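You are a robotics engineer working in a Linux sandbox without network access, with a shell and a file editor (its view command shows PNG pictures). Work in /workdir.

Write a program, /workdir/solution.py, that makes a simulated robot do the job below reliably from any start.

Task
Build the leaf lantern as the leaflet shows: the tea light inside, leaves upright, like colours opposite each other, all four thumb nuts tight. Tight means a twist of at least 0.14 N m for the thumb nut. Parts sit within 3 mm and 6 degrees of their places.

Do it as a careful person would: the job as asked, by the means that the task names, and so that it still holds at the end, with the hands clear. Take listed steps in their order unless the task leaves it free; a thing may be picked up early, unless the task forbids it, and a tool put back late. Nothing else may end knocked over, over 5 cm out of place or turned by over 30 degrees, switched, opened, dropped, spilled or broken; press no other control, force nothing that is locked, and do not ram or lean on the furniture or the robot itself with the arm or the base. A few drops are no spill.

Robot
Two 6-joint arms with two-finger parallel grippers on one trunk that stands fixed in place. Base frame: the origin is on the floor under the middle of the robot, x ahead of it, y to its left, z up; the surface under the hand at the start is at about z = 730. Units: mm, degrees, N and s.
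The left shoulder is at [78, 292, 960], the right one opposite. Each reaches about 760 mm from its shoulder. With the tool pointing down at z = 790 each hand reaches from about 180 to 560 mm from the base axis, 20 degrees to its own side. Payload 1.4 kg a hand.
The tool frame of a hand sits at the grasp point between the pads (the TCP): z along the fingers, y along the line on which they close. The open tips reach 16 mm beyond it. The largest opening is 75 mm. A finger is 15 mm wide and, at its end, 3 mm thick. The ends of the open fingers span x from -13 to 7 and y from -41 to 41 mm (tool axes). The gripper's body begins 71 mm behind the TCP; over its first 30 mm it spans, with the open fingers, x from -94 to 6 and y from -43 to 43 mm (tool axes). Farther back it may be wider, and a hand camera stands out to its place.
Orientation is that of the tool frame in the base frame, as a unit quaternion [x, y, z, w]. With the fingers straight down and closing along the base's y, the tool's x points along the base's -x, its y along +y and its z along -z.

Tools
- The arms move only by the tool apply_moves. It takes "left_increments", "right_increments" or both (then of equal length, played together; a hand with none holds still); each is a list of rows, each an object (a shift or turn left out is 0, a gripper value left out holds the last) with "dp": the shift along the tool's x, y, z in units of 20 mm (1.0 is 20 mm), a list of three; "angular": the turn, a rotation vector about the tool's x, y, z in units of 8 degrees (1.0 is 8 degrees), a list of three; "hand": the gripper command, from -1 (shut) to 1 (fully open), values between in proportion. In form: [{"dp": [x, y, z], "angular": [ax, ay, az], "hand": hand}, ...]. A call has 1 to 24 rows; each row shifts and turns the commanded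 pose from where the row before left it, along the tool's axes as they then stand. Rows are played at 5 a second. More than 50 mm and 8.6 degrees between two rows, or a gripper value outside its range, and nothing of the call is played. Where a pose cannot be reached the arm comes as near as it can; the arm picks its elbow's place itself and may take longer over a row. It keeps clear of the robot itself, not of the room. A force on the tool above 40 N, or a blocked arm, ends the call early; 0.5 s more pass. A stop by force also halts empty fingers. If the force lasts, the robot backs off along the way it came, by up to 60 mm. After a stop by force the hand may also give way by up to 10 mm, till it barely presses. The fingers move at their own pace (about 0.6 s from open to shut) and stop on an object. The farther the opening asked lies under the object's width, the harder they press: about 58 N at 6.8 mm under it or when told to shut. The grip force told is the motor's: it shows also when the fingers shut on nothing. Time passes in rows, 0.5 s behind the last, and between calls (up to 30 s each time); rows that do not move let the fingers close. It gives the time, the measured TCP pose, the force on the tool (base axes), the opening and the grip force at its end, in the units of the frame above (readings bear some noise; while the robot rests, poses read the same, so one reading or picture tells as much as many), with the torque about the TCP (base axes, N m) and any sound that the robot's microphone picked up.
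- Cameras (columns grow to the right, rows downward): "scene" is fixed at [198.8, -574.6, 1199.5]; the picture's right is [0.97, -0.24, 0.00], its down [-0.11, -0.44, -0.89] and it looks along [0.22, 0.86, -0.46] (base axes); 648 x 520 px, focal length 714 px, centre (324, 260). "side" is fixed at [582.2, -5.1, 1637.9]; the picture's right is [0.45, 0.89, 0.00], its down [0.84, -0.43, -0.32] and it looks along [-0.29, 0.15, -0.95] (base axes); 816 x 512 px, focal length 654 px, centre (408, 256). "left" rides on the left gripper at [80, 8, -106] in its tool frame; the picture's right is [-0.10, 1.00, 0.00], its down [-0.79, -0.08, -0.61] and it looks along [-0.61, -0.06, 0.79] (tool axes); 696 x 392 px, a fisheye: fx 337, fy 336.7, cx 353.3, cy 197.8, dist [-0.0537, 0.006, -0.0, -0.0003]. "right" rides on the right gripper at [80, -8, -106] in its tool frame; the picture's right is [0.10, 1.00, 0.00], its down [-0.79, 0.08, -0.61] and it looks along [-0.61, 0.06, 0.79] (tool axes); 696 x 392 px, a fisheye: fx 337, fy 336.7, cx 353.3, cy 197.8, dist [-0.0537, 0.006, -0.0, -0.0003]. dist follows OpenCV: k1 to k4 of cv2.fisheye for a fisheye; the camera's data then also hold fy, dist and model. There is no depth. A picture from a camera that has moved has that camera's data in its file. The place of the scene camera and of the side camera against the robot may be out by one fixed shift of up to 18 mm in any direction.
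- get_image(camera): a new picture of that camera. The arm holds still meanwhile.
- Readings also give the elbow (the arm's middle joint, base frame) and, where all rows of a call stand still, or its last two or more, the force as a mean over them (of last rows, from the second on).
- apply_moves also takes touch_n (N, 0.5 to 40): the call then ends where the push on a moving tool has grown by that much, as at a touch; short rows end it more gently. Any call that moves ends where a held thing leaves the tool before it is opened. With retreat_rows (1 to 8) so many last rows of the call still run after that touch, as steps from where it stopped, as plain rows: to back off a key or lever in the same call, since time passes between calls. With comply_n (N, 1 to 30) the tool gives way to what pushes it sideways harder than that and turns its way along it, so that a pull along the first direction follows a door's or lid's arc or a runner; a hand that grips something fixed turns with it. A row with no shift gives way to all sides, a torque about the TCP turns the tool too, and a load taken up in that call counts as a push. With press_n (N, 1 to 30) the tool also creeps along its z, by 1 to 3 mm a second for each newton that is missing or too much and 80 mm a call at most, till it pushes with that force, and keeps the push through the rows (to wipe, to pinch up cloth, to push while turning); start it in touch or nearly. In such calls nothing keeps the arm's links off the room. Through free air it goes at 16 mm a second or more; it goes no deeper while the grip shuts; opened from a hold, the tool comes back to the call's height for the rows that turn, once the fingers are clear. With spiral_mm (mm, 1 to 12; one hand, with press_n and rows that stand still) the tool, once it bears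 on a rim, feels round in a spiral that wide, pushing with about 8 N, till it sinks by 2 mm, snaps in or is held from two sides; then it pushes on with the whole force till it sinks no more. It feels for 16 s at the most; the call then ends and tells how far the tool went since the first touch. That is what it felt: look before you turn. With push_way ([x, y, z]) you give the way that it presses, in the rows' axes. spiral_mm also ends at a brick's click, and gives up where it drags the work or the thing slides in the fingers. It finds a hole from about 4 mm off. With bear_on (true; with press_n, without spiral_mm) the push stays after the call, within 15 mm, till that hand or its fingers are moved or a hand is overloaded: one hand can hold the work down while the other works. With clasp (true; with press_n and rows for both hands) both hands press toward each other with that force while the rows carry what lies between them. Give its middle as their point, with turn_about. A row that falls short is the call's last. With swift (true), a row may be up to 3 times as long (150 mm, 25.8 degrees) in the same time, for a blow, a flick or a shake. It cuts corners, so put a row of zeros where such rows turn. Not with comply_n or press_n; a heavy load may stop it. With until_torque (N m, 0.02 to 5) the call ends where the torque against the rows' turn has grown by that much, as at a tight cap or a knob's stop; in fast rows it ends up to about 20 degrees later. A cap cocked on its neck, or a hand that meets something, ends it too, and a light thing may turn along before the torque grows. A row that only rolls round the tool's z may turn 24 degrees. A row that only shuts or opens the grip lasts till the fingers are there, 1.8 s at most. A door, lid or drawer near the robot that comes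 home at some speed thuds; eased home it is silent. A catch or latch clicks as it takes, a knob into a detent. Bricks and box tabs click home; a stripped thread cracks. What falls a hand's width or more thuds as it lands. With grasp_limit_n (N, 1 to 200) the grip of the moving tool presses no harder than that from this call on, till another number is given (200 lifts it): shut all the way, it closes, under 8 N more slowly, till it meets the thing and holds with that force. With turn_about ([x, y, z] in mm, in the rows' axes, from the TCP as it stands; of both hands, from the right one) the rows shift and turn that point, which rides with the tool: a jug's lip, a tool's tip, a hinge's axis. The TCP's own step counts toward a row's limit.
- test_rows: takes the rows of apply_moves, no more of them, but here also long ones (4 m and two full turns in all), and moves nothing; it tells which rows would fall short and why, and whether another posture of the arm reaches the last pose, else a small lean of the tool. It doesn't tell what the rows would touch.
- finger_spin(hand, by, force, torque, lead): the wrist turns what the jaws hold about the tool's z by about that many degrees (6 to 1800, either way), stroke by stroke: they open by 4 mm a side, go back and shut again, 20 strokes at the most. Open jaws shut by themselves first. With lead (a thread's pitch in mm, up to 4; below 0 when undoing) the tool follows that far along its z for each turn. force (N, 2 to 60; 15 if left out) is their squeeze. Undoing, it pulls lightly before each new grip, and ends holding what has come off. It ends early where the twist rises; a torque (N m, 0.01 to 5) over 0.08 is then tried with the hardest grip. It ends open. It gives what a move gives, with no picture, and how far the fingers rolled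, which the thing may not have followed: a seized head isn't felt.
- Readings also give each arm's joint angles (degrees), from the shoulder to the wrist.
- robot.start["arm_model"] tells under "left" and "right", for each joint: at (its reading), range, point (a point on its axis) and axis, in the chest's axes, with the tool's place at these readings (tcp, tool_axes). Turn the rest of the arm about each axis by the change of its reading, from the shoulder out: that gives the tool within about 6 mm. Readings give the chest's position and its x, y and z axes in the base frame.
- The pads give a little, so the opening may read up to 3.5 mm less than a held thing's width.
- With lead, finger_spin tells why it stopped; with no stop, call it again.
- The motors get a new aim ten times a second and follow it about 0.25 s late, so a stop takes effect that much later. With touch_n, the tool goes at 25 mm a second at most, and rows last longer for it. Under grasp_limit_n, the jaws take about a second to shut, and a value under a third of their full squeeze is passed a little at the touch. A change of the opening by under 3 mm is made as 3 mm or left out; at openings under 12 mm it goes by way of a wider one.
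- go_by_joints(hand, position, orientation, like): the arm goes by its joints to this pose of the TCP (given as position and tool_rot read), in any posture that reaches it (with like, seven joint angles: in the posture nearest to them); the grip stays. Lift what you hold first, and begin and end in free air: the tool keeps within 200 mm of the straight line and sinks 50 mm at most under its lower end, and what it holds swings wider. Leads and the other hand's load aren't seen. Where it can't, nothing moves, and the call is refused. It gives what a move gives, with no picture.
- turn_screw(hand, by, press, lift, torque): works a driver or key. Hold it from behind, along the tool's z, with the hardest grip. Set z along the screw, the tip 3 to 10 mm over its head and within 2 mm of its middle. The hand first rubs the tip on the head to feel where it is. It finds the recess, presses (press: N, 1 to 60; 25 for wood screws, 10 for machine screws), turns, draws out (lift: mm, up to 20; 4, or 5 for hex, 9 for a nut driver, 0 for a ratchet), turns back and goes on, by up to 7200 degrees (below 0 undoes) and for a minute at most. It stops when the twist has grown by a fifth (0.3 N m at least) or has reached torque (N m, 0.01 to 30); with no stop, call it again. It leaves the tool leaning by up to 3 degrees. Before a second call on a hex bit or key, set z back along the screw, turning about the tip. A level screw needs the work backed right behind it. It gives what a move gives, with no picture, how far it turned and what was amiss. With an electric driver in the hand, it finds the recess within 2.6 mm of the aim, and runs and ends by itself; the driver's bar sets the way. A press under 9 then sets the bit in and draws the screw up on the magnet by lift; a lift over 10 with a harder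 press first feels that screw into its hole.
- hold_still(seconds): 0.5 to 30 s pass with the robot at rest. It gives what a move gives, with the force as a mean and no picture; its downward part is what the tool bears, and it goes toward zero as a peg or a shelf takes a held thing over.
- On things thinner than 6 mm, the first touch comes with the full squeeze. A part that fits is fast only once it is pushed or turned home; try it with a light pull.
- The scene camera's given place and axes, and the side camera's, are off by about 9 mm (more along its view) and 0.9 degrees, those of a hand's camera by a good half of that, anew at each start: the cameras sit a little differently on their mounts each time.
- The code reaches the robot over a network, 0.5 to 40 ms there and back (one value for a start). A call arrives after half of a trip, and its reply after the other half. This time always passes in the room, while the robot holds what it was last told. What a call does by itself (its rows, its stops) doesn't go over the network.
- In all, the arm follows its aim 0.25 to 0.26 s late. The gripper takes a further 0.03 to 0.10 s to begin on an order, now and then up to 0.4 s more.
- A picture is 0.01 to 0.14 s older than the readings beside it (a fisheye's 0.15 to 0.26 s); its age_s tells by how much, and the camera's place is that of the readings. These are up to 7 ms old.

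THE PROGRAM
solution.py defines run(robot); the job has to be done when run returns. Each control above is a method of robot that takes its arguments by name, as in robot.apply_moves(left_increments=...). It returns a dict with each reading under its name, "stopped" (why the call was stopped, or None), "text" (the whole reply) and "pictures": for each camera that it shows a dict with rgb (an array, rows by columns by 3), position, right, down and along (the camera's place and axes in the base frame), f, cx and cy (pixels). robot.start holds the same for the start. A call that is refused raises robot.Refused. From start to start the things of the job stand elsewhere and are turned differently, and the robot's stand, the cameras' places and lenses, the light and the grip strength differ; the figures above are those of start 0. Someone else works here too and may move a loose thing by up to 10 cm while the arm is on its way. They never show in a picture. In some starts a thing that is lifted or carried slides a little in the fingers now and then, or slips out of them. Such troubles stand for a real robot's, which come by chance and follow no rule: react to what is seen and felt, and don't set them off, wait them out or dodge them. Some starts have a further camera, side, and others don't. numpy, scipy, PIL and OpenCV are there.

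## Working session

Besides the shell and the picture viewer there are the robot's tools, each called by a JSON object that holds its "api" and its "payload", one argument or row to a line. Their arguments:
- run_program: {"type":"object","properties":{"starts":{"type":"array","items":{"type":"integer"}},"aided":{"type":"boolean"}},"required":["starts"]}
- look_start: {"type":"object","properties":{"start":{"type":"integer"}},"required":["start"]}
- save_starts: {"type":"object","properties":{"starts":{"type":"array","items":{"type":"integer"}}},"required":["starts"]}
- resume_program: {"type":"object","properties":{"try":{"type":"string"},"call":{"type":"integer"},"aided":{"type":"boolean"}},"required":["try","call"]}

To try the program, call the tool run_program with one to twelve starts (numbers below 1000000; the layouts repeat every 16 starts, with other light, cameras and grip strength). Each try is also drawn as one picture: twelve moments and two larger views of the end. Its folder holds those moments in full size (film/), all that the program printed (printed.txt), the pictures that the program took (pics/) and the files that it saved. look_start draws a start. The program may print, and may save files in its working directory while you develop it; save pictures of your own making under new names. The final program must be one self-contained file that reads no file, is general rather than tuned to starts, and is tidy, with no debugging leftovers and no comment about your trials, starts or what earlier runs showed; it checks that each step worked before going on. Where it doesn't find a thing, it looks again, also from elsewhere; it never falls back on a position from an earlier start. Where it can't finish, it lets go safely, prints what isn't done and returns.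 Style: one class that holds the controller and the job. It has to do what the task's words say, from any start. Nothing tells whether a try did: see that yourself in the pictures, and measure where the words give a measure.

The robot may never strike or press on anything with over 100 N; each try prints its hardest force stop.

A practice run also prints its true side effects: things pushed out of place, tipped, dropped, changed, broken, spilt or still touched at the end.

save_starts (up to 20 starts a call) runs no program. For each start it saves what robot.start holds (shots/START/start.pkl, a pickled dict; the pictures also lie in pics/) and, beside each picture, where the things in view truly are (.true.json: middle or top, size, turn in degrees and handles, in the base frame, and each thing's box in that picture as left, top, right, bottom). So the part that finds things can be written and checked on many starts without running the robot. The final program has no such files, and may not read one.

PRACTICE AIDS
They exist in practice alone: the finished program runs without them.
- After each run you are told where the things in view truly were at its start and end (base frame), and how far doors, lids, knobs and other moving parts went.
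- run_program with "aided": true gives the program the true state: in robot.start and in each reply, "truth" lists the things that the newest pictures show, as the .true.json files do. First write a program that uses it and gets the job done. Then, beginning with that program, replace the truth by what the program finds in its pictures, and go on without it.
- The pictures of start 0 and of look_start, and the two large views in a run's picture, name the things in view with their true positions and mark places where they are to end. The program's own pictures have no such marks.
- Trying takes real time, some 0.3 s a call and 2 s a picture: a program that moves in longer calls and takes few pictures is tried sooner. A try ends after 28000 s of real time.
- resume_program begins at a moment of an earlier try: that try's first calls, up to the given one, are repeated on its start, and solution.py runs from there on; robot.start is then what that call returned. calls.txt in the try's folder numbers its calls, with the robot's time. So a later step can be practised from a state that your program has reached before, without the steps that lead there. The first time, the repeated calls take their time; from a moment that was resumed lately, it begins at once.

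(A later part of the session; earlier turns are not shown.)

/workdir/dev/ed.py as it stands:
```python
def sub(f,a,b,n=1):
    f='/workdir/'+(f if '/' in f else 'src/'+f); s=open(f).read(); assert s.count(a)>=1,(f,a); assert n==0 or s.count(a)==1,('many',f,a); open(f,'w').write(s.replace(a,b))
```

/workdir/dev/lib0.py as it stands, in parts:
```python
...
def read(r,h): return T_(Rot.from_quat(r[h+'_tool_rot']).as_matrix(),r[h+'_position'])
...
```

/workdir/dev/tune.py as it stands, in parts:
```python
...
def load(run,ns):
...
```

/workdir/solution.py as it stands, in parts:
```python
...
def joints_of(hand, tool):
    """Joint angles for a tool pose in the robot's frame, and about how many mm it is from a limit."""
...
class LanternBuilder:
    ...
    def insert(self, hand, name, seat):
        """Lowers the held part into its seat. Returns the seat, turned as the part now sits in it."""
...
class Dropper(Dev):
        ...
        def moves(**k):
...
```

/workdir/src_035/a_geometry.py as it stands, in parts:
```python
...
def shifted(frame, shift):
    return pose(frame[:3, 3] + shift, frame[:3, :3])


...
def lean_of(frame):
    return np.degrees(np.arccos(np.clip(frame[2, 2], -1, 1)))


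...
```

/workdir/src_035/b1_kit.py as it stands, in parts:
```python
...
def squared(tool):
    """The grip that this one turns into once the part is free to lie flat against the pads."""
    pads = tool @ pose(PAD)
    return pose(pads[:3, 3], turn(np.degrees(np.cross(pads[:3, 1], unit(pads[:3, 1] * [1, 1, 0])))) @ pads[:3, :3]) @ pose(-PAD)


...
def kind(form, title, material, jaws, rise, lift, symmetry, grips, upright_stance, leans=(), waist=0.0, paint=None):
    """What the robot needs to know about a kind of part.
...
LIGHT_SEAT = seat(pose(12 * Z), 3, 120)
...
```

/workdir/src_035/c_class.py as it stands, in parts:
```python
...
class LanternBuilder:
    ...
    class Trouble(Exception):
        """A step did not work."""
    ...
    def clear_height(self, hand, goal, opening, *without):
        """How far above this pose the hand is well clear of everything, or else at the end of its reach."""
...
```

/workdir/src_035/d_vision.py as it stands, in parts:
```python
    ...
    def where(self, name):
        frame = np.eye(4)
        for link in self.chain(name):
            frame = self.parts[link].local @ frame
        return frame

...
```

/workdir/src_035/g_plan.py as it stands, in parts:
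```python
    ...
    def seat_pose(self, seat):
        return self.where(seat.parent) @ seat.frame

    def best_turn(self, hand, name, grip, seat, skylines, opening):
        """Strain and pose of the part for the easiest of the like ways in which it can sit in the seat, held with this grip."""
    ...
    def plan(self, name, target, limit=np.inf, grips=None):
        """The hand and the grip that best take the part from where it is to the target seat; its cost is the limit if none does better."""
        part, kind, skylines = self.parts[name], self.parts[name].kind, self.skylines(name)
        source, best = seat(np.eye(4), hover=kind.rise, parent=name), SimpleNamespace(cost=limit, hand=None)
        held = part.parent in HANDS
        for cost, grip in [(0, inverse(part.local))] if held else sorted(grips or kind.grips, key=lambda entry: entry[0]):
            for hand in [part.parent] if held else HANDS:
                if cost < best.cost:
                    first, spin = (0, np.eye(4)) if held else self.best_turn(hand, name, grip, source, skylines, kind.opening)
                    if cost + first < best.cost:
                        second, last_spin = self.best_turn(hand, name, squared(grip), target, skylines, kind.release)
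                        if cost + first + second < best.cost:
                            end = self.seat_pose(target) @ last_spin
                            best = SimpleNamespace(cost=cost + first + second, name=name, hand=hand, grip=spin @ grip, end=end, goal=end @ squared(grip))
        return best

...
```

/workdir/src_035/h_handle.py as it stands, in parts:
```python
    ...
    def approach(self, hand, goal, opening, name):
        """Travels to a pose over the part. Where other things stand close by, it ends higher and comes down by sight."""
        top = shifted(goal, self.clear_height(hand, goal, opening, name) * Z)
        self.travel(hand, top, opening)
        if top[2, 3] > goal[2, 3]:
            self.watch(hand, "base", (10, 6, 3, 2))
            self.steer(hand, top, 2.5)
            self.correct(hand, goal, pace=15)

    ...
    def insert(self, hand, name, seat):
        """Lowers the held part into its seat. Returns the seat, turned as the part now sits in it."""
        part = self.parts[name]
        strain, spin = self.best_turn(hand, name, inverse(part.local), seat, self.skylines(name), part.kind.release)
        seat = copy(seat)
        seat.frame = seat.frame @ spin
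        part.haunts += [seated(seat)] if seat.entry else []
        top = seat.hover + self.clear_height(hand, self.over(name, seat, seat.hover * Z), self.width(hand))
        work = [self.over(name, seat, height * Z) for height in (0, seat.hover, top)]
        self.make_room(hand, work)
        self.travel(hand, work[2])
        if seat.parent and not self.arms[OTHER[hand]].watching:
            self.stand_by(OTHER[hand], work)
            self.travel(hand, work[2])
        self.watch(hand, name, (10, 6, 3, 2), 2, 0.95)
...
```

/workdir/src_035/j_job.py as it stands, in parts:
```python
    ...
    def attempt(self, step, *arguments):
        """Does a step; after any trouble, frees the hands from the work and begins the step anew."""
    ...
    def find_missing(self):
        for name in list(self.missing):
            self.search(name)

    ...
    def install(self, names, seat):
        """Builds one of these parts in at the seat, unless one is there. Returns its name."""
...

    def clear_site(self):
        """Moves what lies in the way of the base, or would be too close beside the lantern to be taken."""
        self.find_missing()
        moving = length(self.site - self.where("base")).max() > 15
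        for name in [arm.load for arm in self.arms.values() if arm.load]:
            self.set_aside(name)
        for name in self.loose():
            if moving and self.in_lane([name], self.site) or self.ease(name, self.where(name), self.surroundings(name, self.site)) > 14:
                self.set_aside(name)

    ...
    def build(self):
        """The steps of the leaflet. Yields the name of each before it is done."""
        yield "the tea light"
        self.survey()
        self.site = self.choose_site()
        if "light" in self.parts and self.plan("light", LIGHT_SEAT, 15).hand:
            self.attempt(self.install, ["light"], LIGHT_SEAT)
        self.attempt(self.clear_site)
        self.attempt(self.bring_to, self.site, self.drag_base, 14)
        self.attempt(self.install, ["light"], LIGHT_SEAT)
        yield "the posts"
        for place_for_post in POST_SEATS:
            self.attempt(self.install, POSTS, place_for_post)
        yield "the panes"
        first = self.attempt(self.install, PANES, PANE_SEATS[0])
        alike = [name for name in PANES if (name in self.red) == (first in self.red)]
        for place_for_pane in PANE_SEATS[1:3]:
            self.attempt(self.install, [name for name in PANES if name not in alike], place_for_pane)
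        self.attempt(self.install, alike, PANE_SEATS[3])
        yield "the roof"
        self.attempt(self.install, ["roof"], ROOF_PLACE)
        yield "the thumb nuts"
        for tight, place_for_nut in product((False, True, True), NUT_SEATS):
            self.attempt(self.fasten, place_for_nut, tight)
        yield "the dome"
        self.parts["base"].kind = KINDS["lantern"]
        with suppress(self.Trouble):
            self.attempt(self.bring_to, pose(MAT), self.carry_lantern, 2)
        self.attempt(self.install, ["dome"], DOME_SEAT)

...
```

```bash
cd /workdir && cat dev/devmix.py dev/x8.py dev/lg.sh dev/of.sh dev/l2.sh
```

```text
# ======== dev only
import pickle, time
np.set_printoptions(suppress=True,linewidth=220,precision=2)
LOG=open('log.txt','a') if __name__!='off' else None
def log(*a):
    if LOG: print(*a,file=LOG,flush=True)
class Spy:
    def __init__(s,robot): s._r=robot; s.n=0; s.start=robot.start; s.Refused=robot.Refused; s.truth=robot.start.get('truth')
    def __getattr__(s,k):
        f=getattr(s._r,k)
        def g(**kw):
            r=f(**kw); s.n+=1
            if r.get('truth'): s.truth=r['truth']
            if k!='get_image':
                h='left' if ('left_increments' in kw or kw.get('hand')=='left') else 'right'
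                o={a:b for a,b in kw.items() if 'increments' not in a}
                log(f'  #{s.n}',k,h,len(kw.get(h+'_increments',[])),o,'t',r.get('clock'),'w',r.get(h+'_grip_width'),'F',r.get(h+'_force'),'T',r.get(h+'_torque'),(r.get('stopped') or '')[:260],{a:b for a,b in r.items() if a not in s.start and 'mean' not in a and 'allow' not in a and a!='truth' and 'stopped' not in a } or '')
            return r
        return g
class Dev(LanternBuilder):
    def state(s):
        def pk(parts): return {n:dict({k:v for k,v in vars(p).items() if k not in('form','kind')},kind=next((k for k in KINDS if KINDS[k] is p.kind),None)) for n,p in parts.items()}
        return dict(parts=pk(s.parts),missing=pk(s.missing),arms=s.arms,reply={k:v for k,v in s.reply.items() if k not in('pictures','text','truth')},
                    rest={k:v for k,v in vars(s).items() if k not in('parts','arms','reply','robot','missing','rng')})
    def restore(s,st):
        forms=dict(boar=board_shape,room=room_shape,plat=platform_shape)
        s.arms=st['arms']; [vars(a).setdefault('laden',False) for a in s.arms.values()]; s.reply=st['reply']; vars(s).update(st['rest'])
        def un(parts):
            out={}
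            for n,p in parts.items():
                if n=='z': continue
                k=KINDS.get(p.get('kind') or n.rstrip('0123'))
                out[n]=SimpleNamespace(**dict({'haunts':[],'lost_at':p['local'][:3,3]},**dict(p,kind=k)),form=gripper_shape(s.arms[n].opening) if n in HANDS else k.form if k else forms[n[:4]]())
            return out
        s.parts=un(st['parts']); s.missing=un(st.get('missing',{}))
    def keep(s,tag,**kw):
        with open('states.pkl','ab') as f: pickle.dump(dict(tag=tag,n=s.robot.n,state=s.state(),**kw),f)
    def run_rows(s,hand,aims,*a,**k):
        A=s.arms[hand]; b=(A.aim,s.reading(hand))
        try: return super().run_rows(hand,aims,*a,**k)
        finally:
            with open('moves.pkl','ab') as f: pickle.dump((s.robot.n,hand,*b,A.aim,s.reading(hand),s.reply[hand+'_force'],s.reply[hand+'_joint angles']),f)
    def snap(s,hand):
        v=super().snap(hand); v.n=s.robot.n; return v
    def study(s,views,names,reaches=(6,3,2),slack=None):
        if LOG: s.keep('study',views=[(v.hand,v.n,{k:x for k,x in v.lens.items() if k!='rgb'},getattr(v,'eye',None),None if v.hand else np.packbits(v.inside)) for v in views],names=names,reaches=reaches,slack=slack)
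        b={n:s.parts[n].local for n in s.parts}
        f=super().study(views,names,reaches,slack)
        log('   look',[(v.hand,v.n) for v in views],'board %.2f'%s.parts['board'].support,*[f'{v.hand} {twist_between(b[v.hand],s.parts[v.hand].local)}' for v in views if v.hand],
            *['| %s %.2f/%d %s'%(n,s.parts[n].support,s.parts[n].marks,twist_between(b[n],s.parts[n].local)) for n in names if s.parts[n].marks>5])
        return f
    def resume(s,run,n):
        f=open(f'/workdir/runs/{run}/states.pkl','rb')
        while True:
            d=pickle.load(f)
            if d['tag']=='mark' and d['n']==n: break
        s.restore(d['state']); s.robot.n=n
        s.note(s.robot.start)
    def mark(s,t=''):
        s.keep('mark'); log('== MARK',s.robot.n,t,'t=%.0f'%s.reply['clock']); print(t,s.robot.n,end='; ')
    def attempt(s,step,*a):
        def g(*a):
            try: return step(*a)
            except s.Trouble as e: log('!! TROUBLE',s.robot.n,e); print('[!%d %s]'%(s.robot.n,str(e)[:70]),end=' '); raise
        r=super().attempt(g,*a); s.mark(r if isinstance(r,str) else getattr(step,'__name__','')[:5]); return r
    def stroke(s,plan,*a):
        r=super().stroke(plan,*a); log('   stroke',plan.name,tuple(map(float,a)),'felt [%.2f]'%r,'left %.2f/%.2f'%(s.parts[plan.name].local[2,3]-NUT_DOWN,s.turned[plan.name])); return r
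    def survey(s):
        super().survey(); log('missing',list(s.missing),'red',s.red,*[f'{n} {brief(s.where(n))};' for n in s.parts]); s.mark('survey')

def brief(a):
    if isinstance(a,np.ndarray) and a.shape==(4,4): return f'<{a[:3,3]} z{a[:3,2]} yaw {yaw_of(a):.0f}>'
    if isinstance(a,SimpleNamespace) and hasattr(a,'cost'): return '{'+' '.join(f'{k}={brief(v)}' for k,v in vars(a).items())+'}'
    if isinstance(a,(list,tuple)): return '['+' '.join(brief(x) for x in a[:6])+']'
    if isinstance(a,SimpleNamespace) and hasattr(a,'entry'): return 'seat'+brief(a.frame)
    if callable(a) or isinstance(a,SimpleNamespace): return '.'
    if isinstance(a,float): return '%.2f'%a
    return str(a)[:80]
def trace(name,pre=True,post=False):
    f=getattr(LanternBuilder,name,None)
    if f is None: return
    def g(s,*a,**k):
        if pre: log('>>',name,*map(brief,a),*[f'{x}={brief(y)}' for x,y in k.items()])
        t=time.time(); r=f(s,*a,**k)
        if post: log('<<',name,*([] if pre else [x for x in a if isinstance(x,str)]),brief(r),'%.1fs'%(time.time()-t))
        return r
    g.__name__=name; setattr(Dev,name,g)
for n in 'pick insert let_go line_up lose install search drag_base carry_lantern pin_down set_aside fetch tighten run_down take_fallen start_nut recover clear_site travel back_off bar'.split(): trace(n)
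for n in 'plan offset lookout locate choose_site plan_aside plan_righting plan_strokes regain follow_board'.split(): trace(n,False,True)
def guarded(fn,cls=None):
    def run(robot):
        s=(cls or Dev)(Spy(robot)); t=time.time()
        try: fn(s)
        except Exception as e:
            import traceback; log(traceback.format_exc()); print('EXC',s.robot.n,repr(e)[:200])
        print('%.0f s real, %.0f cpu'%(time.time()-t,time.process_time()))
    return run

def resumed(run_,n,until=None):
    """continues the job from a mark"""
    @guarded
    def run(s):
        s.resume(run_,n); s.turned=dict(dict.fromkeys(NUTS,0.),**s.turned); s.twists=dict({k:[] for k in NUTS},**s.twists)
        Dev.survey=lambda s:None
        if s.robot.n>0 and any(k in s.family('base') for k in POSTS):
            Dev.clear_site=lambda s:None; Dev.drag_base=lambda s,site:None; Dev.choose_site=lambda s:s.site
        if length(s.site-pose(MAT)).max()>1e-6: Dev.choose_site=lambda s:s.site
        for step in s.build():
            if step==until: break
    return run

class Dropper(Dev):
    """lets chosen carries end in a drop, for practice"""
    odds={}; most=1
    def __init__(s,robot):
        super().__init__(robot); s.fuse=None; s.drops={}; s.rescue=False
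        s.rng=np.random.default_rng(int(abs(sum(robot.start['left_joint angles']+robot.start['right_joint angles'])*1000+robot.start['pictures']['scene']['rgb'].sum()))%2**31)
        call=robot.apply_moves
        def moves(**k):
            h='left' if 'left_increments' in k else 'right'; rows=k[h+'_increments']
            if s.fuse is not None and s.arms[h].load:
                for i,r in enumerate(rows):
                    s.fuse-=length(np.array(r['dp']))>.2
                    if s.fuse<0:
                        s.fuse=None; w=s.width(h); log('** DROP',s.arms[h].load); print('*drop',end=' ')
                        call(**{h+'_increments':rows[:i]+[dict(r,hand=(w+6)/37.5-1)]})
                        return dict(call(**{h+'_increments':[{'hand':-1}]}),stopped='the held thing left the tool')
            return call(**k)
        robot.apply_moves=moves
    def fetch(s,names,seat):
        s.fuse=None; return super().fetch(names,seat)
    def set_aside(s,*a):
        s.rescue=True; s.fuse=None
        try: return super().set_aside(*a)
        finally: s.rescue=False
    def pick(s,hand,name,grip):
        k=name.rstrip('0123')
        if not s.rescue and name not in s.drops and s.arms[hand].load!=name:
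            s.drops[name]=s.rng.random()<s.odds.get(k,0)
            if s.drops[name]: s.fuse=int(s.rng.integers(2,13))
        return super().pick(hand,name,grip)
    def let_go(s,*a): s.fuse=None; return super().let_go(*a)
    def start_nut(s,*a): s.fuse=None; return super().start_nut(*a)
    def locate(s,name,views,*a):
        r=super().locate(name,views,*a)
        if r and not a: log('** FOUND',name,brief(s.where(name)),s.parts[name].parent,'%.2f'%s.parts[name].support); print('@%s %.0f,%.0f,%.0f L%.0f'%(name,*place(s.where(name),s.parts[name].kind.middle),lean_of(s.where(name))),end=' ')
        return r

@guarded
def run(s):
    s.work()
#!/bin/sh
# lg.sh RUN FROM TO : compact log between call numbers
awk -v a=$2 -v b=$3 '/^  #/{n=substr($1,2)+0} n>=a&&n<=b' /workdir/runs/$1/log.txt | sed -E 's/apply_moves //; s/ \{\} / /; s/\[ +/[/g; s/ +/ /g; s/-?0\. /0 /g; s/-?0\.\]/0]/g; s/ T \[[^]]*\]//' | cut -c1-${4:-230}
#!/bin/sh
# of.sh RUN FROM TO : moves with force + offsets, compact
awk -v a=$2 -v b=$3 '/^  #/{n=substr($1,2)+0} n>=a&&n<=b' /workdir/runs/$1/log.txt | grep '^  #\|<< offset\|^!!\|^>> [ilp][neo]\|regain' | sed -E 's/apply_moves //; s/ \{\} t [0-9.]+ / /; s/ T \[[^]]*\]//; s/<< offset [a-z0-9]+/  ->/; s/ [0-9.]+s$//; s/ +/ /g' | uniq | cut -c1-110 | awk '/^ #/{printf "\n%s",$0;next}{printf " %s",$0}'; echo
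#!/bin/sh
# l2.sh RUN FROM TO NAME : log with only that part and the base
sh /workdir/dev/lg.sh $1 $2 $3 1500 | grep -v -E '^<< plan |line_up' | python -c "
import sys,re
for l in sys.stdin:
    l=l.rstrip()
    if ' look ' in l:
        p=l.split('| '); m=re.findall(r\"'(\w)\w*', (\d+)\",p[0]); l=' L'+','.join(a+b for a,b in m)+' '+re.search(r'board \S+',p[0]).group(0)[6:]+' '+' '.join(q.strip() for q in p[1:] if q.split()[0] in '$4'.split(','))
    l=re.sub(r' t \S+','',l); l=re.sub(r\"\{'stops so far[^}]*\}\",'',l)
    print(l[:${5:-170}])
"
```

```bash
cd /workdir && sh dev/lg.sh 035_start113 34 62 210 | grep -v '^<< plan ' | cut -c1-210 | head -70; cat src/b2_arm.py
```

```text
 #34 right 9 t 95.1 w 52.0 F [0.8, -1.2, -0.1] 
<< follow_board False 0.3s
 look [('right', 35)] board 0.49 right [-0.86 0.95 -0.32 -0.14 -0.01 0 ] | light 0.12/68 [0.58 -0.12 0 0 0 0 ] | base 0.96/249 [0.78 1.9 0 0 0 0.1 ]
<< regain light False 1.7s
<< follow_board False 0.3s
 look [('right', 35)] board 0.55 right [0 0.2 0.04 -0.02 0.01 0.01] | light 0.12/68 [0.09 -0.1 0 0 0 0 ] | base 0.96/249 [0.24 0.36 0 0 0 -0.02]
>> lose light is not where it was
!! TROUBLE 35 the tea light is not where it was
>> recover
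>> back_off left
>> back_off right
>> install [light] seat<[0 0 12.] z[0 0 1.] yaw 0>
>> search light
>> travel right <[-139.46 -311.87 165. ] z[0 0 -1.] yaw 180> 75
 #36 right 6 t 97.8 w 75.0 F [-0.4, 0.1, -1.3] 
 look [('right', 37)] board 0.90 right [-0.07 0.67 -0.31 0.02 -0.03 -0.11] | base 0.85/187 [-1.12 -1. 0 0 0 -0.05]
>> travel right <[-81.61 -242.94 165. ] z[0 0 -1.] yaw 100> 75
 #38 right 15 t 101.6 w 75.0 F [-0.1, -0.8, -1.7] 
 look [('right', 39)] board 0.94 right [-1.86 -0.3 -0.29 0.03 -0.13 0.28]
>> travel right <[-81.61 -380.81 165. ] z[0 0 -1.] yaw -100> 75
 #40 right 24 t 107.1 w 75.0 F [2.0, 0.0, -0.2] 
 #41 right 17 t 111.1 w 75.0 F [-1.3, 0.1, 0.1] 
 look [('right', 42)] board 0.91 right [-0.96 0.15 -0.11 -0.06 -0.04 -0.24] | base 0.78/35 [0.47 0.38 0 0 0 0.16]
>> travel right <[-123.08 -266.88 165. ] z[0 0 -1.] yaw 140> 75
 #43 right 21 t 116.0 w 75.0 F [0.9, 0.1, 0.4] 
 look [('right', 44)] board 0.98 right [-1.03 -0.74 -0.26 0.03 -0.07 0.2 ] | base 0.92/194 [0.27 -0.78 0 0 0 -0.24]
<< locate light True 14.6s
** FOUND light <[-47.31 -225.4 -0.03] z[0 0 1.] yaw -146> None 0.33
>> fetch [light] seat<[0 0 12.] z[0 0 1.] yaw 0>
<< lookout left <[-78.59 135.17 197.52] z[0.35 -0.35 -0.87] yaw 135> 0.2s
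>> travel left <[-78.59 135.17 197.52] z[0.35 -0.35 -0.87] yaw 135> 75
>> pick right light <[3.03 -1.75 22.61] z[-0.43 0.25 -0.87] yaw -30>
>> travel right <[-50.8 -225.66 67.58] z[0.5 0.04 -0.87] yaw -176> 52
 #45 right 9 t 123.6 w 52.0 F [-1.6, 0.4, 0.5] 
<< follow_board False 0.3s
 look [('right', 46)] board 0.57 right [-0.27 1.06 -0.42 -0.11 0.1 0.01] | light 0.75/69 [-1.48 -0.33 -0.01 0 0 0 ] | base 0.93/288 [0.31 0.75 0 0 0 0.15]
 #47 right 2 t 124.8 w 52.0 F [-0.6, 0.2, 0.3] 
<< follow_board False 0.0s
 look [('right', 48)] board 0.59 right [-0.25 0.03 0.06 0.03 0.1 0.03] | light 0.83/69 [-0.05 -0.19 0 0 0 0 ] | base 0.95/262 [0.27 0.56 0 0 0 0.04]
 #49 right 3 t 126.0 w 52.0 F [-0.2, -0.4, 1.3] 
<< follow_board False 0.0s
 look [('right', 50)] board 0.46 right [-0.5 0.24 -0.21 0 0.04 0.04] | light 0.68/69 [-0.94 0.48 0 0 0 0 ] | base 0.92/239 [0.31 0.61 0 0 0 0.03]
 #51 right 1 {'grasp_limit_n': 200} t 127.1 w 34.8 F [0.6, -0.8, 0.4] 
<< follow_board False 0.0s
 look [('right', 52)] board 0.44 right [-0.3 0.51 -0.14 -0.02 0.07 0.01] | light 0.70/54 [-1.19 0.94 0 0 0 0 ] | base 0.94/264 [0.08 -0.12 0 0 0 -0.06]
 #53 right 5 t 128.8 w 34.8 F [-0.5, -0.2, -0.6] 
<< follow_board False 0.1s
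 look [('right', 54)] board 0.62 right [0.5 0.21 0.07 -0.01 0.18 0.01] | light 0.90/50 [0.78 -0.63 0.35 -0.05 -1.08 0.23] | base 0.95/303 [-0.55 -0.92 0 0 0 -0.04]
>> insert right light seat<[0 0 12.] z[0 0 1.] yaw 0>
>> travel right <[60.6 -0.49 153.91] z[-0.45 0.25 -0.86] yaw -30>
 #55 right 24 t 135.3 w 34.8 F [-3.8, -1.3, -1.1] 
 #56 right 18 t 138.6 w 34.8 F [3.1, 2.1, -1.1] {'right hand out of reach, approached as far as the arm can': 'row 14 (row 14: joint 4 at its end (1 is at the shoulder); short by 5.0 mm and 5.0 degrees)'}
>> bar right <[61.48 -0.86 153.48] z[-0.45 0.25 -0.86] yaw -30> did not get there: out of reach
!! TROUBLE 56 the right hand did not get there: out of reach
>> recover
>> back_off left
>> back_off right
>> install [light] seat<[0 0 12.] z[0 0 1.] yaw 0>
>> fetch [light] seat<[0 0 12.] z[0 0 1.] yaw 0>
<< lookout left <[56.17 221.7 208.03] z[0 -0.5 -0.87] yaw 90> 0.2s
>> travel left <[56.17 221.7 208.03] z[0 -0.5 -0.87] yaw 90> 75
 #57 left 8 t 141.1 w 75.0 F [-4.9, 0.2, -2.2] 
>> pick right light <[4.46 -2.2 20.87] z[-0.45 0.25 -0.86] yaw -30>
>> insert right light seat<[0 0 12.] z[0 0 1.] yaw 0>
>> travel right <[60.6 -0.49 153.91] z[-0.45 0.25 -0.86] yaw -30>
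 #58 right 7 t 142.4 w 34.8 F [1.3, 0.2, -0.4] {'right hand out of reach, approached as far as the arm can': 'row 3 (row 3: joint 4 at its end (1 is at the shoulder); short by 8.0 mm and 6.0 degrees)'}
>> bar right <[60.61 -0.49 153.91] z[-0.45 0.25 -0.86] yaw -30> did not get there: out of reach
!! TROUBLE 58 the right hand did not get there: out of reach
>> recover
>> back_off left


# ---------------------------------------------------------------------------- the arms

SHOULDER = np.array([60.1, 300.0, 959.9])
SHOULDER_OFFSET, UPPER_ARM, FOREARM, WRIST_LINK, ELBOW_BEND = 20.0, 264.0, 252.2, 74.0, 13.76
WRIST = np.array([-44.0, 0.0, -166.3])      # in the tool frame
MOTOR = skin(shape(lump(rectangle(32, 31, -62), -34, 34)), 15)   # sticks out of the wrist, and does not roll with the hand
JOINT_LOW, JOINT_HIGH = np.array([-140, -85, 5, -85, 8, -108]), np.array([140, 112, 170, 86, 172, 108])


def joints_of(hand, tool):
    """Joint angles for a tool pose in the robot's frame, and about how many mm it is from a limit."""
    wrist = place(tool, WRIST) - SHOULDER * [1, SIDE[hand], 1]
    heading = np.degrees(np.arctan2(wrist[1], wrist[0]))
    axes = turn(-Z * heading) @ tool[:3, :3]
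    pitch = np.arctan2(-axes[2, 2], axes[0, 2])
    out = np.hypot(*wrist[:2]) - SHOULDER_OFFSET - WRIST_LINK * np.cos(pitch)
    up = wrist[2] + WRIST_LINK * np.sin(pitch)
    span = np.hypot(out, up)
    elbow = np.arccos(np.clip((span ** 2 - UPPER_ARM ** 2 - FOREARM ** 2) / (2 * UPPER_ARM * FOREARM), -1, 1))
    lift = np.arctan2(out, up) - np.arctan2(FOREARM * np.sin(elbow), UPPER_ARM + FOREARM * np.cos(elbow))
    back = -np.array([np.sin(pitch), 0, np.cos(pitch)]) @ axes
    lift, elbow, pitch, swing, roll = np.degrees([lift, elbow, pitch, np.arcsin(axes[1, 2]), np.arctan2(-back[1], back[0])])
    elbow += ELBOW_BEND
    angles = np.array([heading, lift, elbow, pitch + 90 - lift - elbow, 90 - swing, roll])
    return angles, min(UPPER_ARM + FOREARM - span, 4 * np.minimum(angles - JOINT_LOW, JOINT_HIGH - angles).min())


def tool_of(hand, angles):
    """Tool pose in the robot's frame for these joint angles."""
    heading, lift, elbow, bend, swing, roll = angles
    slopes = np.radians([lift, lift + elbow - ELBOW_BEND, lift + elbow + bend])
    links = np.array([UPPER_ARM, FOREARM, WRIST_LINK])
    wrist = turn(Z * heading) @ [SHOULDER_OFFSET + links @ np.sin(slopes), 0, links @ np.cos(slopes)]
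    axes = turn(Z * heading) @ turn(Y * (lift + elbow + bend)) @ turn(X * (swing - 90)) @ turn(Z * roll)
    return pose(SHOULDER * [1, SIDE[hand], 1] + wrist - axes @ WRIST, axes)


def arcs(hand, start, end):
    """Ways from one posture to another, as rows of joint angles, each with how high it arches; the flattest first."""
    shares = np.linspace(0, 1, 41)[1:, None]
    yield 0, start + shares * (end - start)
    for rise, (ramp, wait) in product((6, 12, 20, 30), ((0.4, 0.12), (0.15, 0.045), (0.25, 0.25))):
        level = start + np.clip((shares - wait) / (1 - 2 * wait), 0, 1) * (end - start)
        arch = rise * np.minimum(np.minimum(shares, 1 - shares) / ramp, 1)
        for draw in (0, 0.35, -0.35):
            yield rise, np.clip(level + arch * [0, -1, draw, draw, 0, 0], JOINT_LOW, JOINT_HIGH)
        raised = [joints_of(hand, shifted(tool_of(hand, angles), 5 * height * Z)) for angles, height in zip(level, arch)]
        if min(margin for _, margin in raised) > 3:
            yield rise, np.array([angles for angles, _ in raised])


def with_motor(bulk, roll):
    """These points of a hand and those of its wrist's motor, in the tool frame."""
    return np.vstack([bulk, WRIST + MOTOR @ turn(Z * roll)])


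def arm_balls(hand, tool, opening):
    """Centres and radii of balls that cover an arm, in the robot's frame."""
    heading, lift, elbow, bend, _, roll = joints_of(hand, tool)[0]
    slopes = np.radians([lift, lift + elbow - ELBOW_BEND, lift + elbow + bend])
    links = np.c_[np.sin(slopes), 0 * slopes, np.cos(slopes)] * np.c_[[UPPER_ARM, FOREARM, WRIST_LINK]]
    steps = np.cumsum(np.repeat(links / np.c_[[6, 6, 2]], [6, 6, 2], 0), 0) + SHOULDER_OFFSET * X
    centres = place(upright(SHOULDER * [1, SIDE[hand], 1], heading), steps)
    own = np.array([[x, side * y, z, radius] for side in (-1, 1) for x, y, z, radius in (
        (-3, opening / 2, 0, 19), (-15, opening / 2 + 5, -38, 30), (-60, opening / 2 + 5, -55, 30), (-15, 22, -85, 38), (-70, 22, -85, 38),
        (-44, 0, -130, 45), (30, 0, -120, 20), (82, 6, -108, 32))] + [[*WRIST + MOTOR.mean(0) @ turn(Z * roll), 42]])
    return np.vstack([np.c_[centres, np.full(len(centres), 55)], np.c_[place(tool, own[:, :3]), own[:, 3]]])


def meets_robot(tool, opening):
    """Whether a hand at this pose, in the robot's frame, would come nearer to the trunk or a shoulder than the arms allow."""
    x, y, z = place(tool, gripper_skin(round(opening))).T
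    return ((x < 169) & (z < 877) | (np.hypot(x - SHOULDER[0], np.abs(y) - SHOULDER[1]) < 75) & (z < 1030)).any()
```

```bash
cd /workdir && cat > dev/q1.py <<'E'
import pickle,sys,numpy as np
sys.path.insert(0,'/workdir')
src=open('/workdir/solution.py').read(); G={'__name__':'off'}; exec(compile(src,'s','exec'),G); globals().update({k:v for k,v in G.items() if not k.startswith('__')})
run,a,b=sys.argv[1],int(sys.argv[2]),int(sys.argv[3])
f=open(f'/workdir/runs/{run}/moves.pkl','rb')
while True:
    try: d=pickle.load(f)
    except EOFError: break
    if a<=d[0]<=b:
        print(d[0],d[1],'read',d[-1],'model',*joints_of(d[1],d[5]),'aim',*joints_of(d[1],d[4]), d[5][:3,3])
E
python dev/q1.py 035_start113 53 62; python dev/q1.py 035_start114 72 76; grep -h "out of reach" runs/03[3-5]*/log.txt | grep '^  #' | sed -E 's/.*(row [0-9]+ \(.*)/\1/' | cut -c1-200 | head -20
python - <<'E'
import pickle
s=pickle.load(open('/workdir/shots/0/start.pkl','rb'))
m=s['arm_model']['right']
print(type(m), m.keys() if isinstance(m,dict) else len(m))
for j in (m['joints'] if isinstance(m,dict) and 'joints' in m else m): print(j)
E
```

```text
53 right read [7.8, 13.7, 0.0, 136.4, -0.4, 90.9, 4.2] model [  7.79  13.67 136.39  -0.39  90.88   4.23] 134.45752594742783 aim [  7.99  13.52 135.94   0.14  91.08   4.22] 136.2527635561877 [ 397.  -253.2  804.5]
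56 right read [26.1, 67.4, 0.0, 20.3, 84.2, 63.0, -108.6] model [  26.19   67.83   19.38   84.61   63.1  -108.56] -2.235398872119447 aim [  26.19   67.83   19.38   84.61   63.1  -108.56] -2.235398872119447 [540.8 -21.2 894.6]
57 left read [7.4, 41.2, 0.0, 56.6, 77.7, 59.3, -79.4] model [ -7.38  41.25  56.44  77.83 120.73  79.37] 32.672596749916636 aim [ -7.35  41.07  56.52  77.9  120.59  79.39] 32.404777277532446 [505.6 194.1 946.1]
58 right read [26.5, 67.0, 0.0, 20.7, 83.1, 63.0, -108.4] model [  26.48   66.67   21.42   82.68   63.09 -108.34] -1.3488759618452377 aim [  26.48   66.67   21.42   82.68   63.09 -108.34] -1.3488759618452377 [542.2 -17.3 896.7]
59 right read [26.3, 69.8, 0.0, 14.5, 86.2, 63.0, -108.4] model [  26.33   70.14   13.76   86.68   63.   -108.43] -2.717167033221301 aim [  26.33   70.14   13.76   86.68   63.   -108.43] -2.717167033221301 [543.9 -17.8 899.7]
60 right read [26.5, 71.4, 0.0, 17.4, 84.3, 63.2, -108.2] model [  26.53   69.78   20.79   82.39   63.24 -108.01] -0.04599297974215233 aim [  26.53   69.78   20.79   82.39   63.24 -108.01] -0.04599297974215233 [541.1 -17.9 870.9]
62 right read [18.2, 35.6, 0.0, 101.7, 11.2, 90.8, 6.7] model [ 18.17  35.56 101.7   11.3   90.78   6.74] 144.605041889809 aim [ 18.35  35.56 102.24  10.81  91.2    6.82] 146.29047564011813 [ 507.6 -150.1  807.6]
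72 right read [34.6, 38.9, 0.0, 164.0, -87.6, 108.1, 9.9] model [ 34.59  38.81 164.01 -87.51 107.94   9.88] -10.033319471961875 aim [ 34.84  39.13 164.47 -88.57 108.7    9.67] -14.267173378027678 [ 364.4 -143.7  777.1]
74 right read [34.5, 39.5, 0.0, 163.9, -88.0, 108.0, 9.8] model [ 34.6   39.63 163.9  -88.16 108.15   9.79] -12.64059899228198 aim [ 34.6   39.63 163.9  -88.16 108.15   9.79] -12.64059899228198 [ 364.3 -144.4  775.1]
75 right read [23.4, 5.0, 0.0, 153.8, -25.8, 95.0, 6.2] model [ 23.43   5.   153.81 -25.79  95.01   6.2 ] 64.7713028934412 aim [ 23.28   5.36 153.79 -25.76  94.39   5.96] 64.82077210579871 [ 369.7 -176.5  820.4]
row 10 (row 10: the arm would meet the robot's body; short by 5.0 mm and 1.0 degrees)"}
row 2 (row 2: the arm would meet the robot's body; short by 16.0 mm and 4.0 degrees)"}
row 3 (row 3: joint 4 at its end (1 is at the shoulder); short by 7.0 mm and 0.0 degrees)'}
row 1 (row 1: the arm can't take that pose from this posture; short by 0.0 mm and 3.0 degrees)"}
row 1 (row 1: the arm can't take that pose from this posture; short by 0.0 mm and 4.0 degrees)"}
row 10 (row 10: the arm would meet the robot's body; short by 5.0 mm and 1.0 degrees)"}
row 2 (row 2: the arm would meet the robot's body; short by 4.0 mm and 1.0 degrees)"}
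row 1 (row 1: the arm would meet the robot's body; short by 18.0 mm and 0.0 degrees)"}
row 1 (row 1: the arm can't take that pose from this posture; short by 0.0 mm and 3.0 degrees)"}
row 14 (row 14: joint 4 at its end (1 is at the shoulder); short by 5.0 mm and 5.0 degrees)'}
row 3 (row 3: joint 4 at its end (1 is at the shoulder); short by 8.0 mm and 6.0 degrees)'}
row 3 (row 3: joint 4 at its end (1 is at the shoulder); short by 8.0 mm and 6.0 degrees)'}
row 4 (row 4: joint 4 at its end (1 is at the shoulder); short by 12.0 mm and 7.0 degrees)'}
row 2 (row 2: joint 4 at its end (1 is at the shoulder); short by 4.0 mm and 0.0 degrees)'}
<class 'dict'> dict_keys(['at', 'range', 'point', 'axis', 'slides', 'tcp', 'tool_axes'])
at
range
point
axis
slides
tcp
tool_axes
```

```bash
cd /workdir && sh dev/lg.sh 035_start102 540 570 200 | grep -v '^<< plan \|follow_board' | cut -c1-200 | tail -42; echo; sh dev/lg.sh 035_start114 45 125 170 | grep -v '^<< plan \|follow_board\|^ #\|look\|back_off\|recover\|travel\|line_up\|offset' | cut -c1-170 | head -50
```

```text
>> back_off right
>> install [roof] seat<[0 0 111.] z[0 0 1.] yaw 0>
>> fetch [roof] seat<[0 0 111.] z[0 0 1.] yaw 0>
<< lookout right <[-79.03 -134.8 197.82] z[0.35 0.35 -0.87] yaw -135> 0.2s
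>> travel right <[-79.03 -134.8 197.82] z[0.35 0.35 -0.87] yaw -135> 75
>> pick left roof <[2.07 -1.2 25.8 ] z[-0.3 0.17 -0.94] yaw -30>
>> travel left <[112.71 122.53 109.49] z[0.25 -0.82 -0.52] yaw 172> 70
>> bar left <[112.71 122.53 109.49] z[0.25 -0.82 -0.52] yaw 172> finds no free way
!! TROUBLE 562 the left hand finds no free way
>> recover
>> back_off left
>> back_off right
>> install [roof] seat<[0 0 111.] z[0 0 1.] yaw 0>
>> fetch [roof] seat<[0 0 111.] z[0 0 1.] yaw 0>
<< lookout right <[-79.03 -134.8 197.82] z[0.35 0.35 -0.87] yaw -135> 0.3s
>> travel right <[-79.03 -134.8 197.82] z[0.35 0.35 -0.87] yaw -135> 75
>> pick left roof <[2.07 -1.2 25.8 ] z[-0.3 0.17 -0.94] yaw -30>
>> travel left <[112.71 122.53 109.49] z[0.25 -0.82 -0.52] yaw 172> 70
>> bar left <[112.71 122.53 109.49] z[0.25 -0.82 -0.52] yaw 172> finds no free way
!! TROUBLE 562 the left hand finds no free way
** GIVEUP
>> recover
>> back_off left
>> back_off right
>> travel left <[-59.79 441.19 232.81] z[-0.05 0 -1. ] yaw -176> clearance=-inf
 #563 left 17 t 606.5 w 74.9 F [-0.9, -1.0, -0.5] 
>> travel right <[-61.44 -394.28 231.73] z[0.01 -0.03 -1. ] yaw -179> clearance=-inf
 #564 right 11 t 609.3 w 74.9 F [-1.1, -0.9, -0.4] 
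== MARK 564 stand t=609
>> install [nut0 nut1 nut2 nut3] seat<[50 -50 122.6] z[0 0 1.] yaw 0>
>> fetch [nut0 nut1 nut2 nut3] seat<[50 -50 122.6] z[0 0 1.] yaw 0>
<< lookout left <[-74.68 224.72 222.32] z[0.25 -0.43 -0.87] yaw 120> 0.4s
>> travel left <[-74.68 224.72 222.32] z[0.25 -0.43 -0.87] yaw 120> 75
 #565 left 11 t 613.4 w 74.9 F [1.0, -1.7, 0.2] 
>> pick right nut2 <[0 -1.22 21.06] z[0 0.17 -0.98] yaw -90>
>> travel right <[-104.87 -8.08 66.01] z[0 0.17 -0.98] yaw -90> 35
 #566 right 22 t 618.5 w 35.0 F [0.3, -1.3, -0.6] 
 look [('right', 567)] board 0.83 right [0.22 -0.47 -0.6 0.17 0.06 0.04] | nut2 0.90/66 [0.08 -0.1 0 0 0 0 ] | base 0.95/126 [0.39 0.63 0 0 0 0.01] | pane0 1.00/20 [-0.13 -0.03 -0.24 0 -0.04 -0.12] | 
 #568 right 2 t 619.7 w 35.0 F [0.3, -0.2, 0.6] 
 look [('right', 569)] board 0.89 right [-0.15 -0.15 -0.55 0.03 -0.02 0.02] | nut2 0.96/67 [0.07 0.28 0 0 0 0 ] | base 1.00/94 [0.07 0.11 0 0 0 0 ] | pane1 1.00/43 [0.14 -0.09 0.03 0.04 -0.01 0.09] | 
 #570 right 3 t 620.9 w 35.0 F [-0.9, 0.1, 1.1] 
 look [('right', 571)] board 1.00 right [0.5 -0.6 -0.41 -0.02 0.04 0.13] | nut2 0.90/70 [-0.1 0.19 0 0 0 0 ] | base 1.00/75 [0.05 0.02 0 0 0 0.03] | pane2 1.00/9 [0 0.01 0.02 0 0 0.04] | pane3 1.00/69

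>> lose light slipped out of the fingers
!! TROUBLE 45 the tea light slipped out of the fingers
>> install [light] seat<[0 0 12.] z[0 0 1.] yaw 0>
>> search light
<< locate light True 5.0s
** FOUND light <[-36.24 -97.1 24.88] z[0.14 -0.74 -0.65] yaw 12> None 0.27
>> fetch [light] seat<[0 0 12.] z[0 0 1.] yaw 0>
>> set_aside light seat<[0 0 12.] z[0 0 1.] yaw 0>
<< plan_aside light [None None] 21.9s
>> take_fallen light
<< plan_righting light {cost=33.74 hand=right frame=<[-36.24 -97.1 24.88] z[0.14 -0.74 -0.65] yaw 103> grip=<[-4.95 0 3.05] z[0.71 0 0.71] yaw -0>} 1.3s
>> pick right light <[-4.95 0 3.05] z[0.71 0 0.71] yaw -0>
<< regain light True 0.3s
<< regain light False 0.3s
<< regain light True 0.5s
<< regain light False 1.9s
<< plan_aside light [{cost=0.32 name=light hand=right grip=<[-4.38 0.26 2.22] z[0.69 0 0.72] yaw 0> end=<[-80.7 -121.7 18.26] z[0.97 0.22 -0.04] yaw -167> goal=<[-78.44 -
>> pick right light <[-4.38 0.26 2.22] z[0.69 0 0.72] yaw 0>
>> insert right light seat<[-80.7 -121.7 0 ] z[0 0 1.] yaw 103>
<< regain light True 0.9s
<< regain light True 0.7s
<< regain light False 1.0s
>> bar right <[-78.23 -122.14 21.17] z[0.88 0.19 -0.44] yaw -167> did not get there: out of reach
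!! TROUBLE 74 the right hand did not get there: out of reach
>> install [light] seat<[0 0 12.] z[0 0 1.] yaw 0>
>> fetch [light] seat<[0 0 12.] z[0 0 1.] yaw 0>
>> set_aside light seat<[0 0 12.] z[0 0 1.] yaw 0>
<< plan_aside light [{cost=0.15 name=light hand=right grip=<[-4.68 0.24 2.85] z[0.41 0 0.91] yaw 0> end=<[-80.7 -153.7 22.37] z[0.9 0.24 -0.37] yaw -165> goal=<[-76.5 -15
>> pick right light <[-4.68 0.24 2.85] z[0.41 0 0.91] yaw 0>
>> insert right light seat<[-80.7 -153.7 0 ] z[0 0 1.] yaw -165>
<< regain light True 0.6s
<< regain light True 0.8s
<< regain light True 0.7s
<< regain light True 2.0s
<< regain light True 0.7s
>> let_go right light seat<[-80.7 -153.7 22.41] z[0.9 0.24 -0.37] yaw -166>
>> lose light has not stayed as it was put
!! TROUBLE 89 the tea light has not stayed as it was put
>> install [light] seat<[0 0 12.] z[0 0 1.] yaw 0>
>> search light
<< locate light True 6.7s
** FOUND light <[101.11 -353.42 -0.46] z[-0.05 -0.06 1. ] yaw -0> None 0.36
>> fetch [light] seat<[0 0 12.] z[0 0 1.] yaw 0>
>> pick right light <[-2.86 0.77 22.67] z[0.41 -0.11 -0.91] yaw 165>
<< regain light False 0.2s
>> lose light is not where it was
!! TROUBLE 101 the tea light is not where it was
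>> install [light] seat<[0 0 12.] z[0 0 1.] yaw 0>
>> search light
<< locate light False 6.8s
```

```bash
cd /workdir/dev && python - <<'E'
from ed import sub
sub('g_plan.py','''                        second, last_spin = self.best_turn(hand, name, squared(grip), target, skylines, kind.release)
                        if cost + first + second < best.cost:
                            end = self.seat_pose(target) @ last_spin
                            best = SimpleNamespace(cost=cost + first + second, name=name, hand=hand, grip=spin @ grip, end=end, goal=end @ squared(grip))''',
'''                        hold = grip if held else squared(grip)
                        second, last_spin = self.best_turn(hand, name, hold, target, skylines, kind.release)
                        if cost + first + second < best.cost:
                            end = self.seat_pose(target) @ last_spin
                            best = SimpleNamespace(cost=cost + first + second, name=name, hand=hand, grip=spin @ grip, end=end, goal=end @ hold)''')
sub('h_handle.py','''        seat = copy(seat)
        seat.frame = seat.frame @ spin
''','''        if strain == np.inf:
            raise self.Trouble(f"the {part.kind.title} cannot be put there as it is held")
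        seat = copy(seat)
        seat.frame = seat.frame @ spin
''')
sub('h_handle.py','''        top = shifted(goal, self.clear_height(hand, goal, opening, name) * Z)
''','''        ignored = [name] if self.parts[name].kind.small or lean_of(self.where(name)) < 30 else []
        top = shifted(goal, self.clear_height(hand, goal, opening, *ignored) * Z)
''')
sub('j_job.py','''        if "light" in self.parts and self.plan("light", LIGHT_SEAT, 15).hand:
            self.attempt(self.install, ["light"], LIGHT_SEAT)
''','''        self.attempt(self.light_if_handy)
''')
sub('j_job.py','''    def clear_site(self):''','''    def light_if_handy(self):
        """Puts the tea light in while the base is still on its mat, if that is easily reached."""
        self.find_missing()
        if self.plan("light", LIGHT_SEAT, 15).hand:
            self.install(["light"], LIGHT_SEAT)

    def clear_site(self):''')
E
cat ../src/b1_kit.py | sed -n 95,215p
```

```text
        pieces += edge(at(-19, 0.15, -1), at(-48, 2.05, -33), -side * Y, -X + Z, 1.5)
        pieces += edge(at(7, 1.3, 16), at(7, 2.5, 16), X, Z)
        pieces += solid([tip, knuckle, at(7, 0, 16), at(-8, 0, 16), at(-8, 3, 16), at(7, 0, -11.7), at(-29, 1, -11.7), at(-29, 6, -11.7)])
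        pieces += solid([knuckle, at(7, 0, -11.7), at(-29, 1, -11.7), at(-29, 6, -11.7), *(at(x, y, -51) for x in (-70, 7) for y in (3, 24))])
        pieces += solid([at(x, y, z) for x in (-94, 7) for y in (3, 25) for z in (-50, -71)])
    pieces += lump(rectangle(50, 44, -44), -101, -68) + lump(36 * circle(8)[:, :2] + [-44, 0], -260, -101)
    pieces += lump(rectangle(38, 12, 30), -132, -108)
    return shape(pieces, dark=True)


def skin(form, spacing=6.0):
    """Points that cover the solids of a shape."""
    points = []
    for body in form.solids:
        for a, b, c in body.points[ConvexHull(body.points).simplices]:
            count = int(max(length(b - a), length(c - a), length(c - b)) / spacing) + 1
            shares = np.array([(i, j) for i in range(count + 1) for j in range(count + 1 - i)]) / count
            points.append(a + shares @ [b - a, c - a])
    points = np.vstack(points)
    return points[np.unique((points / (0.6 * spacing)).round(), axis=0, return_index=True)[1]]


@lru_cache(maxsize=None)
def gripper_skin(opening):
    return skin(shape([("solid", body) for body in gripper_shape(opening).solids] + lump(rectangle(17, 24, 82), -126, -90)))


def grip(height, tilt, yaw=0.0, roll=0.0):
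    """Tool pose in a part's frame with the middle of the pads at that height."""
    return pointing(height * Z, yaw, tilt, roll) @ pose(-PAD)


def grip_above(height, tilt, yaw=0.0):
    """The same, with the lowest corner of the fingers at that height."""
    return grip(height + 9 * np.cos(np.radians(tilt)) + 7.5 * abs(np.sin(np.radians(tilt))), tilt, yaw)


def squared(tool):
    """The grip that this one turns into once the part is free to lie flat against the pads."""
    pads = tool @ pose(PAD)
    return pose(pads[:3, 3], turn(np.degrees(np.cross(pads[:3, 1], unit(pads[:3, 1] * [1, 1, 0])))) @ pads[:3, :3]) @ pose(-PAD)


def centred(tool, square):
    """The same for a grip as it was seen, with the part's axis midway between the pads and, if it is square, a face flat on them."""
    pads = tool @ pose(PAD)
    across = unit(pads[:3, 1] * [1, 1, 0]).round(0 if square else 9)
    return pose(pads[:3, 3] - (pads[:3, 3] @ across) * across, turn(np.degrees(np.cross(pads[:3, 1], across))) @ pads[:3, :3]) @ pose(-PAD)


def stance(top, height, symmetry):
    """The level outline that a part shows at that height when it stands upright."""
    edges = shape(top).edges
    return SimpleNamespace(edges=edges, height=height, radius=length(edges[:, :2]).max(), yaws=list(np.arange(0, symmetry, 2.5)) or [0.0])


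def kind(form, title, material, jaws, rise, lift, symmetry, grips, upright_stance, leans=(), waist=0.0, paint=None):
    """What the robot needs to know about a kind of part.

    jaws holds what they read on it, what they need to go round it, and to leave it; they come down to it from rise mm above; lift
    frees it from where it stands; it looks the same after a turn of symmetry degrees; grips are pairs of a cost and a tool pose in its
    frame. When it has fallen, it rests at one of the leans, and is taken at the height of its waist. paint are points of its material."""
    points = skin(form)
    middle = (points.min(0) + points.max(0)) / 2
    if paint is None:
        paint = points[np.linspace(0, len(points) - 1, 50).astype(int)]
        paint = paint - 1.5 * unit(paint - middle)
    return SimpleNamespace(form=form, skin=points, middle=middle, small=length(points - middle).max() < 40, title=title, material=material,
                           paint=paint, width=jaws[0], opening=jaws[1], release=jaws[2], rise=rise, lift=lift, grips=grips,
                           turns=[upright([0, 0, 0], yaw) for yaw in range(0, 360, symmetry)], stance=upright_stance, leans=(0, *leans), waist=waist)


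def leaning(kind, tool):
    """How a part, held with this grip, stands on the board: a small one leans as far as the hand needs to stay clear of the board."""
    tilt = np.degrees(np.arctan2(-tool[2, 0], -tool[2, 2]))
    lean = pose(rotation=turn(kind.small * (tilt - np.clip(tilt, -30, 44)) * tool[:3, 1]))
    return shifted(lean, -min(place(lean, kind.skin)[:, 2].min(), place(lean @ tool, gripper_skin(kind.release))[:, 2].min() - 1.5) * Z)


def seat(frame, entry=0.0, hover=25.0, parent="base", sweep=0, free=False):
    """A place for a part. From entry mm above, it is guided; it comes down from hover mm above; there it is turned by sweep degrees.
    On a free one it may stand turned any way."""
    return SimpleNamespace(frame=frame, entry=entry, hover=hover, parent=parent, sweep=sweep, free=free)


TILTS = (0, 10, 20, 30, 40, -15, -30)
PLATE = rim(rectangle(66, 66), 0, step=CELL)
COLLAR_GRIPS = [(abs(t - 20) / 5, grip_above(ROOF_PLATE + 2.5, t, yaw)) for t in TILTS[:5] for yaw in range(0, 360, 15)]
KINDS = {
    "base": kind(base_shape(), "base", "black", (5, 24, 22), 55, 0, 360,
                 [(abs(t - 20) / 5, pose([*corner, 0]) @ grip(90, t, np.degrees(np.arctan2(*-corner[::-1])) + yaw))
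                  for t in TILTS[:5] for corner in CORNERS for yaw in range(-75, 76, 25)], stance(PLATE, BASE_TOP, 90)),
    "lantern": kind(base_shape(), "lantern", "black", (50.5, 70, 66), 35, 8, 360,
                    [(cost, pose(ROOF_SEAT * Z) @ tool) for cost, tool in COLLAR_GRIPS], stance(PLATE, ROOF_SEAT + ROOF_PLATE, 90)),
    "light": kind(light_shape(), "tea light", "white", (35.5, 52, 41), 45, 45, 15,
                  [(abs(t - 10) / 5, grip_above(5, t)) for t in (*TILTS, 25, 35)], stance(ring(18.3, 0, step=1), 16, 0), (90, 132), 8,
                  np.vstack([radius * circle(12) + 15 * Z for radius in (8, 12, 16)])),
    "post": kind(post_shape(), "post", "black", (19.3, 35, 30), 48, 45, 90,
                 [(abs(t - 20) / 5 + (h - 70) / 5, grip(h, t)) for t in range(0, 51, 5) for h in (70, 84)],
                 stance(rim(rectangle(10, 10), 0, step=1), POST_HEIGHT, 90), (90,), 76),
    "pane": kind(pane_shape(), "pane", "black", (2.1, 22, 14), 32, 36, 180,
                 [(abs(t - 15) / 5, grip(86, t)) for t in range(0, 51, 5)]
                 + [(t / 5 + 4 + 0.8 * abs(roll), pointing((PANE_HEIGHT - 3) * Z, 0, t, roll) @ pose(-13 * Z))
                    for t in (0, 10, 20) for roll in range(-21, 22, 2) if abs(roll) > 2],
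                 None, (90,), paint=shape(rim(rectangle(40, 46, 0, 49), 0, step=7)).edges[:, [0, 2, 1]]),
    "roof": kind(roof_shape(), "roof", "black", (50.5, 70, 64), 45, 45, 90,
                 [entry for k, entry in enumerate(COLLAR_GRIPS) if k % 24 < 6], stance(PLATE, ROOF_PLATE, 90), (180,)),
    "nut": kind(nut_shape(), "thumb nut", "brass", (20, 35, 32), 45, 45, 15, [(abs(t - 10) / 4, grip_above(NUT_GRIP, t)) for t in TILTS],
                stance(ring(10.8, 0, step=1), NUT_HEIGHT, 0), (90, 180), 9),
    "dome": kind(dome_shape(), "dome", "brass", (12.3, 28, 24), 45, 45, 15, [(abs(t - 15) / 5, grip_above(24, t)) for t in TILTS],
                 stance(ring(29, 0, step=1), DOME_PLUG + 1, 0), (45, 130), 30),
}
POSTS, PANES, NUTS = ([f"{name}{k}" for k in range(4)] for name in ("post", "pane", "nut"))
LIGHT_SEAT = seat(pose(12 * Z), 3, 120)
POST_SEATS = [seat(pose([*CORNERS[k], SEAT]), ROD_TIP - SEAT, 125) for k in (1, 2, 0, 3)]
PANE_SEATS = [seat(upright([x, y, SEAT], 90 * (y == 0)), POST_HEIGHT, 110) for x, y in ((50, 0), (0, 50), (0, -50), (-50, 0))]
NUT_SEATS = [seat(pose([*CORNERS[k], ROD_TIP - NUT_LEAD_IN]), NUT_LEAD_IN, 18, sweep=60) for k in (1, 3, 2, 0)]
PIN_SPOTS = [turn(Z * yaw) @ [53, along, NUT_DOWN] for yaw in (0, 90, 180, 270) for along in (-20, 0, 20)]
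RACK_SLOTS = [seat(upright([-5 + 45 * k, -235, 0], 90), 21, 32, None) for k in range(4)]
ROOF_PLACE = seat(pose(ROOF_SEAT * Z), ROD_TIP - ROOF_SEAT, 25)
DOME_SEAT = seat(pose((ROOF_SEAT + ROOF_HEIGHT - DOME_PLUG) * Z), DOME_PLUG, 22)
```

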